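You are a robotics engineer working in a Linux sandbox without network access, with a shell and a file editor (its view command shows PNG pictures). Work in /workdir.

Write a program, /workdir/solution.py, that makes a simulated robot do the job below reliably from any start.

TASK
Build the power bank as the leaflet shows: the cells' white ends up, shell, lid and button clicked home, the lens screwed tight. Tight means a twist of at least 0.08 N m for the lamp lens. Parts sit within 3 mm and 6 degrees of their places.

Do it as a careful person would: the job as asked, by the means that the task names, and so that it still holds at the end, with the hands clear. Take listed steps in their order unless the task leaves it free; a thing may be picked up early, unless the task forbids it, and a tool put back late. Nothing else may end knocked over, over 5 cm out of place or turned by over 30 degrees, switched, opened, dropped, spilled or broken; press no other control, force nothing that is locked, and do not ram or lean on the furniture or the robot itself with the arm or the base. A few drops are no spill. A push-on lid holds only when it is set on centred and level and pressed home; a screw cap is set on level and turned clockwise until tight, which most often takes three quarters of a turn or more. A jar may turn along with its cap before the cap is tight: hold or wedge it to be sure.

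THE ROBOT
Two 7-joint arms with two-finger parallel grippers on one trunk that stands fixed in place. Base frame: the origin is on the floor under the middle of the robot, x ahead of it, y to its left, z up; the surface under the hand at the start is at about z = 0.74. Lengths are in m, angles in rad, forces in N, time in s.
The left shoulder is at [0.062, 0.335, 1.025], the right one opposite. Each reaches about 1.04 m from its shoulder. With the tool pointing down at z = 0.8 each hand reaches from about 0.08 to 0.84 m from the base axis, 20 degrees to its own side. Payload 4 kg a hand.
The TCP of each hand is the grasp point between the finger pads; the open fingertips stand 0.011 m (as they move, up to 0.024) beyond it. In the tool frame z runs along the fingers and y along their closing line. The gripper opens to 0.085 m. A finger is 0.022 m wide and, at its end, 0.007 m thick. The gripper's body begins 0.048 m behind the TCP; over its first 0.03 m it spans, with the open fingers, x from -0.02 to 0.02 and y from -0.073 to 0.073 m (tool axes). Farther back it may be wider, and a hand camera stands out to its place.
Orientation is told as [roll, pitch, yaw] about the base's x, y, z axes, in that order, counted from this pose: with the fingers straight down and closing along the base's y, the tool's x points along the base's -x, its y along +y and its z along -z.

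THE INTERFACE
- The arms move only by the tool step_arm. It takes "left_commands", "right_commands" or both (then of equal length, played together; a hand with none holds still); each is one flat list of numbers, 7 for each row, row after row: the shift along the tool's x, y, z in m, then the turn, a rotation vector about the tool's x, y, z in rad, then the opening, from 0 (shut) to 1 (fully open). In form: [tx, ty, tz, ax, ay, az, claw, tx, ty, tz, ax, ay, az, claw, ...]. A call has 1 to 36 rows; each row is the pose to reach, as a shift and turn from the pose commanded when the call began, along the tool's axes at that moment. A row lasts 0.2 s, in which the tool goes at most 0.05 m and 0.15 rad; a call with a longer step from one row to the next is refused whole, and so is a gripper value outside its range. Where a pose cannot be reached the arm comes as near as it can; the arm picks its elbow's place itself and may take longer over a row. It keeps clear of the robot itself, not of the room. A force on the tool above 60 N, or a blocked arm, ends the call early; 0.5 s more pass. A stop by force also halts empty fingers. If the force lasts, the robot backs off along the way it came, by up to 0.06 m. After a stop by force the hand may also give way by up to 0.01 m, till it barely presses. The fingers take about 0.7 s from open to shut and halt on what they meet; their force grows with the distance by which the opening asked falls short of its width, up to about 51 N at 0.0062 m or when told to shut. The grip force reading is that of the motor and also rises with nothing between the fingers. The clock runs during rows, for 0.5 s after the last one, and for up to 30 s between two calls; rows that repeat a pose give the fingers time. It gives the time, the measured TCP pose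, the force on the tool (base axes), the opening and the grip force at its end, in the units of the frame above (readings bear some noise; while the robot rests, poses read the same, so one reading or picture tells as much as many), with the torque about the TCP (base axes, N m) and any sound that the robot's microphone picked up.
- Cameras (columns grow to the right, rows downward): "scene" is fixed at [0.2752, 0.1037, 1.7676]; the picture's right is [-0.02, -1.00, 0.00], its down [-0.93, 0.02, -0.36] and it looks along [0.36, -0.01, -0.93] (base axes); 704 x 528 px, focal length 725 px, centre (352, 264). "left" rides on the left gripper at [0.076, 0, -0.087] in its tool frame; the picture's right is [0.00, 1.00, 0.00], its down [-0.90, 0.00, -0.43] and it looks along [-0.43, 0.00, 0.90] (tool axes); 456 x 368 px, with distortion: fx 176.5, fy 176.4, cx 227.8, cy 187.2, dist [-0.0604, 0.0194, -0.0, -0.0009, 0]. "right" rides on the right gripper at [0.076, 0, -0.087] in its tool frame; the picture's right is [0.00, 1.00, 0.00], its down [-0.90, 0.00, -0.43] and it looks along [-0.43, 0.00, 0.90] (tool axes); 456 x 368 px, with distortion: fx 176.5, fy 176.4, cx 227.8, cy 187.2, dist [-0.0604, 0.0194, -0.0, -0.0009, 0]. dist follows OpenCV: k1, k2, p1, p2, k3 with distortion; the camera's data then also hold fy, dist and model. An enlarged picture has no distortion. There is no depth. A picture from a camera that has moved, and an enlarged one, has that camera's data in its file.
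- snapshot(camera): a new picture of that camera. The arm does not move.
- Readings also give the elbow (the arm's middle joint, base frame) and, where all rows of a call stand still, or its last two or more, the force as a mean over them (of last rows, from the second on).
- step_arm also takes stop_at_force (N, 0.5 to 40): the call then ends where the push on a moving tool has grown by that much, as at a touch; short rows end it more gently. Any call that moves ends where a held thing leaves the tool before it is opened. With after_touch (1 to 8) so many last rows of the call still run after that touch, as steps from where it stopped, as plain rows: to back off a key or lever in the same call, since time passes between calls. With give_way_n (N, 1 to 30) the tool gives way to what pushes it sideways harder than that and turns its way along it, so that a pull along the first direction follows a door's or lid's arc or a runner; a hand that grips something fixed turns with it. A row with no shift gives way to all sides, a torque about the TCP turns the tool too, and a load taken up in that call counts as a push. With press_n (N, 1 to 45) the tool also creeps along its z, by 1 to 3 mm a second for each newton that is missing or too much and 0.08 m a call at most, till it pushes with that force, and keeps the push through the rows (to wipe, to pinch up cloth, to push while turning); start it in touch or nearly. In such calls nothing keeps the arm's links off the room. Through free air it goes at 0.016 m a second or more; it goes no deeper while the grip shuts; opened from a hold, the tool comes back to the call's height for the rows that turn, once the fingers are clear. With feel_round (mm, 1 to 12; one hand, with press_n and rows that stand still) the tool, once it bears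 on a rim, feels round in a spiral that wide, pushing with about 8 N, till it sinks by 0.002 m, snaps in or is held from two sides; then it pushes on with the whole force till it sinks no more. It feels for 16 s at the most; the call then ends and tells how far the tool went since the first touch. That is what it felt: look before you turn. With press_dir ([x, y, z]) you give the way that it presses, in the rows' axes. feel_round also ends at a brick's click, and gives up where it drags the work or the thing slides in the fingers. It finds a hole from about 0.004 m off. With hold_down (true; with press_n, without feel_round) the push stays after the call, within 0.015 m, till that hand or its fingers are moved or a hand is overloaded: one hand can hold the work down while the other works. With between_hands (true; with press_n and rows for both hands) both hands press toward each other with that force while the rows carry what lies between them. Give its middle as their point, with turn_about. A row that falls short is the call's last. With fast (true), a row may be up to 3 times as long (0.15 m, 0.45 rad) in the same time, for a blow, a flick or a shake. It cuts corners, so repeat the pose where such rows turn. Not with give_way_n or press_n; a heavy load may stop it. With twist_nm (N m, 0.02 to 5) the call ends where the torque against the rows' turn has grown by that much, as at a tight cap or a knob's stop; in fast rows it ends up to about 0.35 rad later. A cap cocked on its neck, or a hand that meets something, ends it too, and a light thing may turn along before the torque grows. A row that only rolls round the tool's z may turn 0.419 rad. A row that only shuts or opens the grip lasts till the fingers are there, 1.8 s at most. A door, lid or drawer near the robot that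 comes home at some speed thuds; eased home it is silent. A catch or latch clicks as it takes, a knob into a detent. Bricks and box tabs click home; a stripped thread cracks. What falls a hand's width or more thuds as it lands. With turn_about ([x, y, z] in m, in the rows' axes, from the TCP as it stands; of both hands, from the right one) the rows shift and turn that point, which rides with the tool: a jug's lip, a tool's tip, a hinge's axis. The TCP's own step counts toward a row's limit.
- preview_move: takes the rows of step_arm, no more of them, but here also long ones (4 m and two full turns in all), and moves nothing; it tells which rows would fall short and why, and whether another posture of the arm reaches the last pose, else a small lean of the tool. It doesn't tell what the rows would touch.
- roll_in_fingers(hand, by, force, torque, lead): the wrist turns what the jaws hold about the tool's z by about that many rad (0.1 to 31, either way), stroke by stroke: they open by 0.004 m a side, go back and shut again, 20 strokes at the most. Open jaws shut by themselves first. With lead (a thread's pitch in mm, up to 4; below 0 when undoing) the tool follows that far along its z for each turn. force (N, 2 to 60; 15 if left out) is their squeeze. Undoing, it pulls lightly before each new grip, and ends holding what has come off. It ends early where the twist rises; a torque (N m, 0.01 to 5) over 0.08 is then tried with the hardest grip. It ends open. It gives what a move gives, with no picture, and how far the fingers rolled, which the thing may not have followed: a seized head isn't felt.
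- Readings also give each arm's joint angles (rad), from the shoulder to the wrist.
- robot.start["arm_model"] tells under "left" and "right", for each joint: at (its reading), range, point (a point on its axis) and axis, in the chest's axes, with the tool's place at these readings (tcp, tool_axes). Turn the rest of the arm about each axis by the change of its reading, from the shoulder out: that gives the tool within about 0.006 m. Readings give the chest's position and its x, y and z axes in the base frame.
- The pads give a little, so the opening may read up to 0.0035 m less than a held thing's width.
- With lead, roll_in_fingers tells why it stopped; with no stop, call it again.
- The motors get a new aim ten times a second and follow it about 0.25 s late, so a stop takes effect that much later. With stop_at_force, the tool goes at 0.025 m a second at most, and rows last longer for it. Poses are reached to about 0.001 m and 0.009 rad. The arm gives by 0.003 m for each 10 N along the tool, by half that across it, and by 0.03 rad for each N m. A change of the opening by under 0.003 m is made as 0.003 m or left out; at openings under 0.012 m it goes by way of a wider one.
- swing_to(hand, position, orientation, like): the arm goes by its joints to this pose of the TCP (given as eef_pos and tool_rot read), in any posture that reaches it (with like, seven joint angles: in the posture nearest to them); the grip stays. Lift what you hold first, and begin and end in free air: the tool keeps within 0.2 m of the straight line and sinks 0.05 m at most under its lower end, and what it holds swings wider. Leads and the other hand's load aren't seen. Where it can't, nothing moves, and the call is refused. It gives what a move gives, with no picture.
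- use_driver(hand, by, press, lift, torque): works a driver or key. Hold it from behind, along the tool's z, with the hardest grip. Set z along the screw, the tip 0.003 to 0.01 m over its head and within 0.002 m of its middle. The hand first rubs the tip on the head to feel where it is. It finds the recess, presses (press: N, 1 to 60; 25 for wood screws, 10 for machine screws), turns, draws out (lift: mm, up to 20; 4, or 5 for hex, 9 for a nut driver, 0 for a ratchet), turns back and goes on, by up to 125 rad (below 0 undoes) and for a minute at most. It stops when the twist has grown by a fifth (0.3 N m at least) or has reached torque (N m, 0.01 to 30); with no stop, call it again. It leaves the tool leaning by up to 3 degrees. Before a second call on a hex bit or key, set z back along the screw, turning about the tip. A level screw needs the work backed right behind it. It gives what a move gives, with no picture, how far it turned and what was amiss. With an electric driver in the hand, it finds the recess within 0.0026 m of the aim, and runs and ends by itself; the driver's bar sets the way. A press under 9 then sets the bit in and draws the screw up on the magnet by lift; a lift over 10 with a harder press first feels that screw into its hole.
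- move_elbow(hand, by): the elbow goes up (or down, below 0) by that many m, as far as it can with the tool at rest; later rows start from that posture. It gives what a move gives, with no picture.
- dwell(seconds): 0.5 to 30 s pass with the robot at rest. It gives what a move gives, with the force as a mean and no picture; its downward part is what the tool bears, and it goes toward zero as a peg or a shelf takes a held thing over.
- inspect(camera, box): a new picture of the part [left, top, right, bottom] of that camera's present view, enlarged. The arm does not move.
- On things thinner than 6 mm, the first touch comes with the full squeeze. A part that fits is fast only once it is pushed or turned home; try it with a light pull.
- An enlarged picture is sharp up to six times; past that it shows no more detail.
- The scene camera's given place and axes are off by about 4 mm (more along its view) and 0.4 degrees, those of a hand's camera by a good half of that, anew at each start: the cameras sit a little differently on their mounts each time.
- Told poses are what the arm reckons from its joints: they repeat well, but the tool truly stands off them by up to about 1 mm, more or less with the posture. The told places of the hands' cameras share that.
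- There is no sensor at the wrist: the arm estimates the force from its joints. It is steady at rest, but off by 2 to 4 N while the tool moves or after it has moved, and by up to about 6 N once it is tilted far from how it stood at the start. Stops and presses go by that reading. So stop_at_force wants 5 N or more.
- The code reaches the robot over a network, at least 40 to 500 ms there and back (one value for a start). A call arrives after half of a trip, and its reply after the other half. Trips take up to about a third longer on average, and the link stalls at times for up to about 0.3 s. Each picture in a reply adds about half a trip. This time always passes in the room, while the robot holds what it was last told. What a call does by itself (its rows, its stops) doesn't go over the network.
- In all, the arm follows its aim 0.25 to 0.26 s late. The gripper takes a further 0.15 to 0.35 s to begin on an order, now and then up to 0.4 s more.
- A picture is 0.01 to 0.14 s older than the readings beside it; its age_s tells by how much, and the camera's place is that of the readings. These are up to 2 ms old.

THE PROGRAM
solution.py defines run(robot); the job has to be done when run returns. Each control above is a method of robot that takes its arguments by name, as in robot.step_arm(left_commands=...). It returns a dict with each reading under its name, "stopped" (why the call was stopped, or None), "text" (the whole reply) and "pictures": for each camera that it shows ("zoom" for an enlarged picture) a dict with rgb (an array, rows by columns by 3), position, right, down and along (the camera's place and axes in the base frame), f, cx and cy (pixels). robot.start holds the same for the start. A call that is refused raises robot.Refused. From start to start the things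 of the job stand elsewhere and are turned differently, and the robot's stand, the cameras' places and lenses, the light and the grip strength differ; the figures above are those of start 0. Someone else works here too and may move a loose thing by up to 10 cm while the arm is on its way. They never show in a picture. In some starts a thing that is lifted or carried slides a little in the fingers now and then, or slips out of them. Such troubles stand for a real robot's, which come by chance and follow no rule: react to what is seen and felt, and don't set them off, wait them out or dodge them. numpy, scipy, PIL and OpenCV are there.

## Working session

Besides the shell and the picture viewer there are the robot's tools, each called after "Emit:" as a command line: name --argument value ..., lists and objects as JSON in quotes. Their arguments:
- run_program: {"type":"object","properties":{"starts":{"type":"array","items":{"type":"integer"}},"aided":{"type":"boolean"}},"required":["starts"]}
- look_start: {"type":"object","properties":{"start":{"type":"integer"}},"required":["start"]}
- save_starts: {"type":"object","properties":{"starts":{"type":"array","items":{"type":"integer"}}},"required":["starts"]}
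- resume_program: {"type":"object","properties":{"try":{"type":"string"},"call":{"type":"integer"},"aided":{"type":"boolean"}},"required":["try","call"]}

Start 0 reads:
time: 0.0
left_eef_pos: [0.4806, 0.3563, 1.0139]
left_tool_rot: [0.0, 0.0, 0.002]
left_force: [0.0, 0.0, 0.0]
left_wrist_torque: [0.0, 0.0, 0.0]
left_width: 0.0851
left_gripper_force: 0.1
left_joint angles: [0.449, 0.34, 0.707, 1.625, -0.229, 1.262, -2.843]
left_elbow: [0.193, 0.2739, 1.4202]
right_eef_pos: [0.4511, -0.0898, 1.0693]
right_tool_rot: [0.0, 0.0, 0.0]
right_force: [0.0, 0.0, 0.0]
right_wrist_torque: [0.0, 0.0, 0.0]
right_width: 0.0851
right_gripper_force: 0.0
right_joint angles: [0.278, 0.391, -0.417, 1.33, 0.155, 1.454, 2.457]
right_elbow: [0.213, -0.2918, 1.4149]
chest position: [0.0001, -0.0001, 1.025]
chest axes: [[1.0, 0.0, 0.0], [0.0, 1.0, 0.0], [0.0, 0.0, 1.0]]
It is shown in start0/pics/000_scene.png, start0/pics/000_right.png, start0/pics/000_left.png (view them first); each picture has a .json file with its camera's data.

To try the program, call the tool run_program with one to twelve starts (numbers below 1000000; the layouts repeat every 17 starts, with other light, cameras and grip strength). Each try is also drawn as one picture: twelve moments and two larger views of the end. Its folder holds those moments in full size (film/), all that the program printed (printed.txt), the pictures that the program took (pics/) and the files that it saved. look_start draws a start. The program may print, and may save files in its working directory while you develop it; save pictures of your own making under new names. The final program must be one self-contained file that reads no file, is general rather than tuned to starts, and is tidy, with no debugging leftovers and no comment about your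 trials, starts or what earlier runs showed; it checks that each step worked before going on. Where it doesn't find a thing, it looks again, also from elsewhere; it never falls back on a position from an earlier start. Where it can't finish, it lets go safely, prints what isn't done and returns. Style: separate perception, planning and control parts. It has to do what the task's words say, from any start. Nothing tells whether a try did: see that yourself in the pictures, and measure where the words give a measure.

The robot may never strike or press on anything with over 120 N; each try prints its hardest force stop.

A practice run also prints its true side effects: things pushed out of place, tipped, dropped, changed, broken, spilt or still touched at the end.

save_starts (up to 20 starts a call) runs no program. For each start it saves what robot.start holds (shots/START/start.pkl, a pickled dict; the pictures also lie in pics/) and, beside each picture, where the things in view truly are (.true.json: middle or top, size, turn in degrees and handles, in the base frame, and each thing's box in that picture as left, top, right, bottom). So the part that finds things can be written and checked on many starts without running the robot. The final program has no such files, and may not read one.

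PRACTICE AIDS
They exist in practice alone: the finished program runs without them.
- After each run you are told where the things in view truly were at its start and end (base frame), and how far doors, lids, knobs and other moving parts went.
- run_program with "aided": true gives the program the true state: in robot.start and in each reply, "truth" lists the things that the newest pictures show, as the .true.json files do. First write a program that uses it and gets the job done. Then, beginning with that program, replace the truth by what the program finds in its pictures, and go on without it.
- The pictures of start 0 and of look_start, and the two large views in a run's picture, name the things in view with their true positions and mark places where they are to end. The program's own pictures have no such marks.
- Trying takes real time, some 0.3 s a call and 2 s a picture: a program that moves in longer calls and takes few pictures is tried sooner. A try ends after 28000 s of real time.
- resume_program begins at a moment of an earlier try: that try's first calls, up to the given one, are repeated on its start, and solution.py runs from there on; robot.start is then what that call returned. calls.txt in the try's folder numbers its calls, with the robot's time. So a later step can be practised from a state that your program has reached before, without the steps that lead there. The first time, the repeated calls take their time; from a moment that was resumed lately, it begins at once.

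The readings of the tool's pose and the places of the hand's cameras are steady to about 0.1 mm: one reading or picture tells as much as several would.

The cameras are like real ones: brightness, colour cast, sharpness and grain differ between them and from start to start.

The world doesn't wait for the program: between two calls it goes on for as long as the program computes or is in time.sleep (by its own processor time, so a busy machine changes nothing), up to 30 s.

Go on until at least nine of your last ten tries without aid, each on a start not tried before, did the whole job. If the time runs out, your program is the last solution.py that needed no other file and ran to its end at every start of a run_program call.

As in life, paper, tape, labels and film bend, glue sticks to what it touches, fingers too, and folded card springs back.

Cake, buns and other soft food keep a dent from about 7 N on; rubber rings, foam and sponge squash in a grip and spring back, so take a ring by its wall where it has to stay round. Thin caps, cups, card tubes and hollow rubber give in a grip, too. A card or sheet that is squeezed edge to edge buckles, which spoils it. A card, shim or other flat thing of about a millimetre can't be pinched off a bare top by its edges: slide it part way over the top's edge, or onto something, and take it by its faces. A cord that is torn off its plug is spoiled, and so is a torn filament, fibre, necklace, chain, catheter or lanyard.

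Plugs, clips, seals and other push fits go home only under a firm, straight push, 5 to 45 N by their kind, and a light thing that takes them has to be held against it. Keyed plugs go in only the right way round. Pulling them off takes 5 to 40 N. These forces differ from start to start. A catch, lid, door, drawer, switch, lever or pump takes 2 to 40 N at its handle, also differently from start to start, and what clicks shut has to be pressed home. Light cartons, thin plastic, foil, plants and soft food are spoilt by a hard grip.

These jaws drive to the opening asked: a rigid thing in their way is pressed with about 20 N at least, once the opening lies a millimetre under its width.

```bash
cd /workdir; ls -laR . | head -50; cat start0/pics/*.json; nproc; free -g; python3 -V; pip list 2>/dev/null
```

```text
.:
total 16
drwxr-xr-x  4 agent agent 4096 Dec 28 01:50 .
drwxr-xr-x 22 root  root  4096 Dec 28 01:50 ..
drwxr-xr-x  2 agent agent 4096 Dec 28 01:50 pics
drwxr-xr-x  3 agent agent 4096 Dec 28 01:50 start0

./pics:
total 8
drwxr-xr-x 2 agent agent 4096 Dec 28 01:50 .
drwxr-xr-x 4 agent agent 4096 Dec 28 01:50 ..

./start0:
total 12
drwxr-xr-x 3 agent agent 4096 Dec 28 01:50 .
drwxr-xr-x 4 agent agent 4096 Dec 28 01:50 ..
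drwxr-xr-x 2 agent agent 4096 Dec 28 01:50 pics

./start0/pics:
total 1044
drwxr-xr-x 2 agent agent   4096 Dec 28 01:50 .
drwxr-xr-x 3 agent agent   4096 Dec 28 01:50 ..
-rw-r--r-- 1 agent agent    272 Jan  1  1970 000_left.json
-rw-r--r-- 1 agent agent 249208 Jan  1  1970 000_left.png
-rw-r--r-- 1 agent agent    273 Jan  1  1970 000_right.json
-rw-r--r-- 1 agent agent 266872 Jan  1  1970 000_right.png
-rw-r--r-- 1 agent agent    199 Jan  1  1970 000_scene.json
-rw-r--r-- 1 agent agent 526141 Jan  1  1970 000_scene.png
{"position": [0.4047, 0.3557, 1.1009], "right": [-0.0005, 1.0, 0.0003], "down": [0.9027, 0.0003, 0.4303], "along": [0.4303, 0.0005, -0.9027], "f": 176.5, "cx": 227.8, "cy": 187.2, "fy": 176.4, "dist": [-0.0604, 0.0194, -0.0, -0.0009, 0], "model": "radial", "age_s": 0.084}{"position": [0.3751, -0.0897, 1.156], "right": [0.0016, 1.0, -0.0005], "down": [0.9027, -0.0012, 0.4304], "along": [0.4304, -0.0012, -0.9027], "f": 176.5, "cx": 227.8, "cy": 187.2, "fy": 176.4, "dist": [-0.0604, 0.0194, -0.0, -0.0009, 0], "model": "radial", "age_s": 0.08}{"position": [0.2752, 0.1037, 1.7676], "right": [-0.0244, -0.9997, 0.0], "down": [-0.9339, 0.0228, -0.3569], "along": [0.3568, -0.0087, -0.9341], "f": 725.3, "cx": 352.0, "cy": 264.0, "age_s": 0.073}2
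               total        used        free      shared  buff/cache   available
Mem:               3           0           3           0           0           3
Swap:              0           0           0
Python 3.13.15
```

View /workdir/start0/pics/000_scene.png

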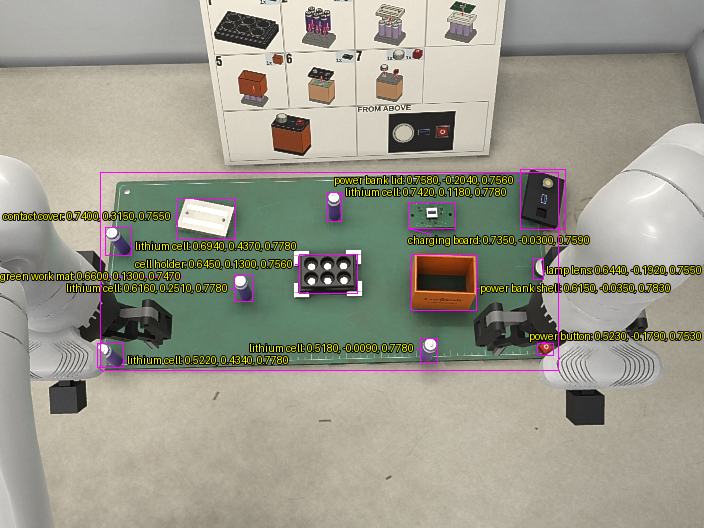

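View /workdir/start0/pics/000_right.png

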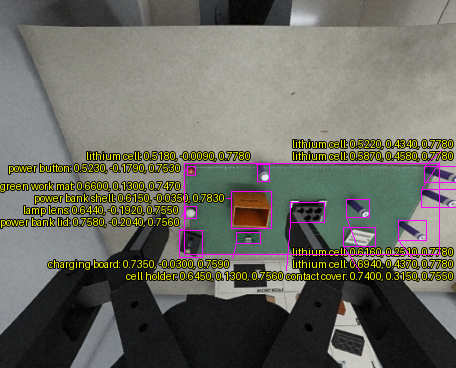

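View /workdir/start0/pics/000_left.png

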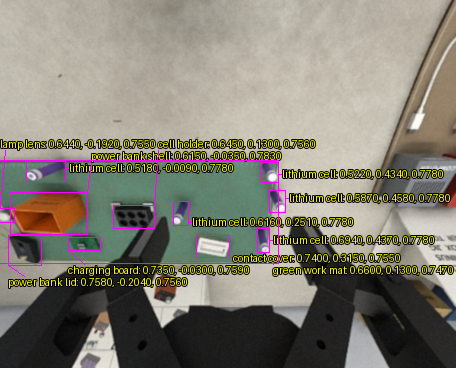

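Emit:
save_starts --starts '[0,1,2,3,4,5,6,7,8,9,10,11,12,13,14,15,16]'

```text
shots/0: start.pkl, pics/000_scene.true.json, pics/000_right.true.json, pics/000_left.true.json
shots/1: start.pkl, pics/000_scene.true.json, pics/000_right.true.json, pics/000_left.true.json
shots/2: start.pkl, pics/000_scene.true.json, pics/000_right.true.json, pics/000_left.true.json
shots/3: start.pkl, pics/000_scene.true.json, pics/000_right.true.json, pics/000_left.true.json
shots/4: start.pkl, pics/000_scene.true.json, pics/000_right.true.json, pics/000_left.true.json
shots/5: start.pkl, pics/000_scene.true.json, pics/000_right.true.json, pics/000_left.true.json
shots/6: start.pkl, pics/000_scene.true.json, pics/000_right.true.json, pics/000_left.true.json
shots/7: start.pkl, pics/000_scene.true.json, pics/000_right.true.json, pics/000_left.true.json
shots/8: start.pkl, pics/000_scene.true.json, pics/000_right.true.json, pics/000_left.true.json
shots/9: start.pkl, pics/000_scene.true.json, pics/000_right.true.json, pics/000_left.true.json
shots/10: start.pkl, pics/000_scene.true.json, pics/000_right.true.json, pics/000_left.true.json
shots/11: start.pkl, pics/000_scene.true.json, pics/000_right.true.json, pics/000_left.true.json
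shots/12: start.pkl, pics/000_scene.true.json, pics/000_right.true.json, pics/000_left.true.json
shots/13: start.pkl, pics/000_scene.true.json, pics/000_right.true.json, pics/000_left.true.json
shots/14: start.pkl, pics/000_scene.true.json, pics/000_right.true.json, pics/000_left.true.json
shots/15: start.pkl, pics/000_scene.true.json, pics/000_right.true.json, pics/000_left.true.json
shots/16: start.pkl, pics/000_scene.true.json, pics/000_right.true.json, pics/000_left.true.json
```

```bash
cd /workdir; python3 -c "
import numpy, scipy, cv2, PIL
print(numpy.__version__, scipy.__version__, cv2.__version__, PIL.__version__)
"; python3 -c "import matplotlib; print(matplotlib.__version__)"; python3 -c "import torch"; python3 -c "import sklearn"; which gcc g++ cc
```

```text
2.3.5 1.16.1 4.12.0 12.3.0Traceback (most recent call last):
  File "<string>", line 1, in <module>
    import matplotlib; print(matplotlib.__version__)
    ^^^^^^^^^^^^^^^^^
ModuleNotFoundError: No module named 'matplotlib'
Traceback (most recent call last):
  File "<string>", line 1, in <module>
    import torch
ModuleNotFoundError: No module named 'torch'
Traceback (most recent call last):
  File "<string>", line 1, in <module>
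    import sklearn
ModuleNotFoundError: No module named 'sklearn'
which: no gcc in (/usr/local/sbin:/usr/local/bin:/usr/sbin:/usr/bin:/sbin:/bin)
which: no g++ in (/usr/local/sbin:/usr/local/bin:/usr/sbin:/usr/bin:/sbin:/bin)
which: no cc in (/usr/local/sbin:/usr/local/bin:/usr/sbin:/usr/bin:/sbin:/bin)
```

```bash
cd /workdir; ls shots/0 shots/0/pics; cat shots/0/pics/000_scene.true.json; echo; python3 -c "
import pickle
s=pickle.load(open('shots/0/start.pkl','rb'))
for k,v in s.items():
    if k=='pictures':
        for c,p in v.items(): print(c,{a:(b if a!='rgb' else b.shape) for a,b in p.items()})
    else: print(k,repr(v))
"
```

```text
shots/0:
pics
start.pkl

shots/0/pics:
000_left.json
000_left.png
000_left.true.json
000_right.json
000_right.png
000_right.true.json
000_scene.json
000_scene.png
000_scene.true.json
{"time_s": 0.0, "things": [{"name": "lithium cell", "centre": [0.587, 0.458, 0.778], "size": [0.018, 0.018, 0.065], "yaw": -87.0, "tilt": 0, "foot_top_z": [0.746, 0.811]}, {"name": "lithium cell", "centre": [0.518, -0.009, 0.778], "size": [0.018, 0.018, 0.065], "yaw": -137.0, "tilt": 0, "foot_top_z": [0.746, 0.811], "box": [420, 338, 437, 362]}, {"name": "lithium cell", "centre": [0.522, 0.434, 0.778], "size": [0.018, 0.018, 0.065], "yaw": 77.0, "tilt": 0, "foot_top_z": [0.746, 0.811], "box": [97, 343, 123, 367]}, {"name": "lithium cell", "centre": [0.616, 0.251, 0.778], "size": [0.018, 0.018, 0.065], "yaw": -112.0, "tilt": 0, "foot_top_z": [0.746, 0.811], "box": [234, 275, 252, 301]}, {"name": "lithium cell", "centre": [0.742, 0.118, 0.778], "size": [0.018, 0.018, 0.065], "yaw": -96.0, "tilt": 0, "foot_top_z": [0.746, 0.811], "box": [327, 192, 341, 221]}, {"name": "lithium cell", "centre": [0.694, 0.437, 0.778], "size": [0.018, 0.018, 0.065], "yaw": 158.0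, "tilt": 0, "foot_top_z": [0.746, 0.811], "box": [105, 227, 131, 255]}, {"name": "contact cover", "centre": [0.74, 0.315, 0.755], "size": [0.077, 0.049, 0.018], "yaw": -104.0, "tilt": 0, "foot_top_z": [0.746, 0.764], "box": [177, 198, 235, 239]}, {"name": "charging board", "centre": [0.735, -0.03, 0.759], "size": [0.07, 0.042, 0.011], "yaw": -90.0, "tilt": 0, "foot_top_z": [0.754, 0.765], "box": [408, 202, 455, 228]}, {"name": "power bank shell", "centre": [0.615, -0.035, 0.783], "size": [0.084, 0.056, 0.074], "yaw": -94.0, "tilt": 0, "foot_top_z": [0.746, 0.82], "box": [411, 254, 476, 310]}, {"name": "power bank lid", "centre": [0.758, -0.204, 0.756], "size": [0.084, 0.056, 0.021], "yaw": 164.0, "tilt": 10, "foot_top_z": [0.739, 0.773], "box": [520, 169, 565, 229]}, {"name": "power button", "centre": [0.523, -0.179, 0.753], "size": [0.014, 0.014, 0.015], "yaw": -148.0, "tilt": 0, "foot_top_z": [0.746, 0.761], "box": [537, 343, 553, 355]}, {"name": "lamp lens", "centre": [0.644, -0.192, 0.755], "size": [0.028, 0.028, 0.019], "yaw": -164.0, "tilt": 0, "foot_top_z": [0.746, 0.765], "box": [533, 258, 543, 279]}, {"name": "cell holder", "centre": [0.645, 0.13, 0.756], "size": [0.084, 0.056, 0.02], "yaw": -90.0, "tilt": 0, "foot_top_z": [0.746, 0.766], "box": [299, 254, 357, 293]}, {"name": "green work mat", "centre": [0.66, 0.13, 0.747], "size": [0.658, 0.298, 0.014], "yaw": -90.0, "tilt": 0, "foot_top_z": [0.74, 0.754], "box": [100, 172, 558, 370]}]}
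stopped None
text 'time: 0.0\nleft_eef_pos: [0.4806, 0.3563, 1.0139]\nleft_tool_rot: [0.0, 0.0, 0.002]\nleft_force: [0.0, 0.0, 0.0]\nleft_wrist_torque: [0.0, 0.0, 0.0]\nleft_width: 0.0851\nleft_gripper_force: 0.1\nleft_joint angles: [0.449, 0.34, 0.707, 1.625, -0.229, 1.262, -2.843]\nleft_elbow: [0.193, 0.2739, 1.4202]\nright_eef_pos: [0.4511, -0.0898, 1.0693]\nright_tool_rot: [0.0, 0.0, 0.0]\nright_force: [0.0, 0.0, 0.0]\nright_wrist_torque: [0.0, 0.0, 0.0]\nright_width: 0.0851\nright_gripper_force: 0.0\nright_joint angles: [0.278, 0.391, -0.417, 1.33, 0.155, 1.454, 2.457]\nright_elbow: [0.213, -0.2918, 1.4149]\nchest position: [0.0001, -0.0001, 1.025]\nchest axes: [[1.0, 0.0, 0.0], [0.0, 1.0, 0.0], [0.0, 0.0, 1.0]]'
time 0.0
left_eef_pos [0.4806, 0.3563, 1.0139]
left_tool_rot [0.0, 0.0, 0.002]
left_force [0.0, 0.0, 0.0]
left_wrist_torque [0.0, 0.0, 0.0]
left_width 0.0851
left_gripper_force 0.1
left_joint angles [0.449, 0.34, 0.707, 1.625, -0.229, 1.262, -2.843]
left_elbow [0.193, 0.2739, 1.4202]
right_eef_pos [0.4511, -0.0898, 1.0693]
right_tool_rot [0.0, 0.0, 0.0]
right_force [0.0, 0.0, 0.0]
right_wrist_torque [0.0, 0.0, 0.0]
right_width 0.0851
right_gripper_force 0.0
right_joint angles [0.278, 0.391, -0.417, 1.33, 0.155, 1.454, 2.457]
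right_elbow [0.213, -0.2918, 1.4149]
chest position [0.0001, -0.0001, 1.025]
chest axes [[1.0, 0.0, 0.0], [0.0, 1.0, 0.0], [0.0, 0.0, 1.0]]
scene {'position': array([0.2752, 0.1037, 1.7676]), 'right': array([-0.0244, -0.9997,  0.    ]), 'down': array([-0.9339,  0.0228, -0.3569]), 'along': array([ 0.3568, -0.0087, -0.9341]), 'f': 725.3, 'cx': 352.0, 'cy': 264.0, 'age_s': 0.073, 'rgb': (528, 704, 3)}
right {'position': array([ 0.3751, -0.0897,  1.156 ]), 'right': array([ 1.6e-03,  1.0e+00, -5.0e-04]), 'down': array([ 0.9027, -0.0012,  0.4304]), 'along': array([ 0.4304, -0.0012, -0.9027]), 'f': 176.5, 'cx': 227.8, 'cy': 187.2, 'fy': 176.4, 'dist': array([-0.0604,  0.0194, -0.    , -0.0009,  0.    ]), 'model': 'radial', 'age_s': 0.08, 'rgb': (368, 456, 3)}
left {'position': array([0.4047, 0.3557, 1.1009]), 'right': array([-5.e-04,  1.e+00,  3.e-04]), 'down': array([9.027e-01, 3.000e-04, 4.303e-01]), 'along': array([ 4.303e-01,  5.000e-04, -9.027e-01]), 'f': 176.5, 'cx': 227.8, 'cy': 187.2, 'fy': 176.4, 'dist': array([-0.0604,  0.0194, -0.    , -0.0009,  0.    ]), 'model': 'radial', 'age_s': 0.084, 'rgb': (368, 456, 3)}
arm_model {'left': {'at': [0.44785, 0.34016, 0.70633, 1.62438, -0.22846, 1.26187, -2.84314], 'range': [[-3.05433, 3.05433], [-2.19911, 2.19911], [-3.05433, 3.05433], [0.03491, 2.53073], [-3.05433, 3.05433], [-2.04204, 2.04204], [-3.05433, 3.05433]], 'point': [[0.06, 0.33, -0.1284], [0.0623, 0.3348, 0.0], [0.1283, 0.3102, 0.1983], [0.193, 0.2738, 0.3953], [0.3841, 0.3265, 0.3306], [0.4806, 0.3562, 0.2984], [0.4806, 0.3561, 0.1309]], 'axis': [[0.0, 0.0, -1.0], [0.433, 0.9014, 0.0], [0.3007, -0.1444, 0.9427], [-0.2222, 0.9507, 0.2165], [0.91, 0.2819, -0.3039], [-0.2957, 0.9553, 0.0008], [-0.0001, 0.0008, -1.0]], 'slides': [False, False, False, False, False, False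, False], 'tcp': [0.4806, 0.3562, -0.0111], 'tool_axes': [[-1.0, -0.0017, 0.0001], [-0.0017, 1.0, 0.0008], [-0.0001, 0.0008, -1.0]]}, 'right': {'at': [0.27751, 0.3906, -0.41678, 1.32959, 0.15551, 1.45316, 2.45707], 'range': [[-3.05433, 3.05433], [-2.19911, 2.19911], [-3.05433, 3.05433], [0.03491, 2.53073], [-3.05433, 3.05433], [-2.04204, 2.04204], [-3.05433, 3.05433]], 'point': [[0.06, -0.33, -0.1284], [0.0615, -0.3352, 0.0], [0.1403, -0.3194, 0.1945], [0.2134, -0.2925, 0.39], [0.3699, -0.1566, 0.3666], [0.4513, -0.09, 0.3541], [0.4512, -0.0898, 0.1867]], 'axis': [[0.0, 0.0, 1.0], [-0.2739, 0.9617, 0.0], [-0.3662, -0.1043, -0.9247], [-0.6105, 0.7769, 0.1541], [-0.7694, -0.6279, 0.1173], [-0.6322, 0.7748, 0.0003], [0.0002, -0.0003, 1.0]], 'slides': [False, False, False, False, False, False, False], 'tcp': [0.4511, -0.0898, 0.0446], 'tool_axes': [[-1.0, 0.0001, 0.0002], [0.0001, 1.0, 0.0003], [-0.0002, 0.0003, -1.0]]}}
```

```bash
cd /workdir; mkdir -p tmp; python3 -c "
from PIL import Image
for j,rng in enumerate([range(0,6),range(6,12),range(12,17)]):
    W=Image.new('RGB',(704*2,528*3))
    for k,i in enumerate(rng):
        W.paste(Image.open(f'shots/{i}/pics/000_scene.png'),((k%2)*704,(k//2)*528))
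    W.save(f'tmp/m{j}.png')
"
```

```text
(no output)
```

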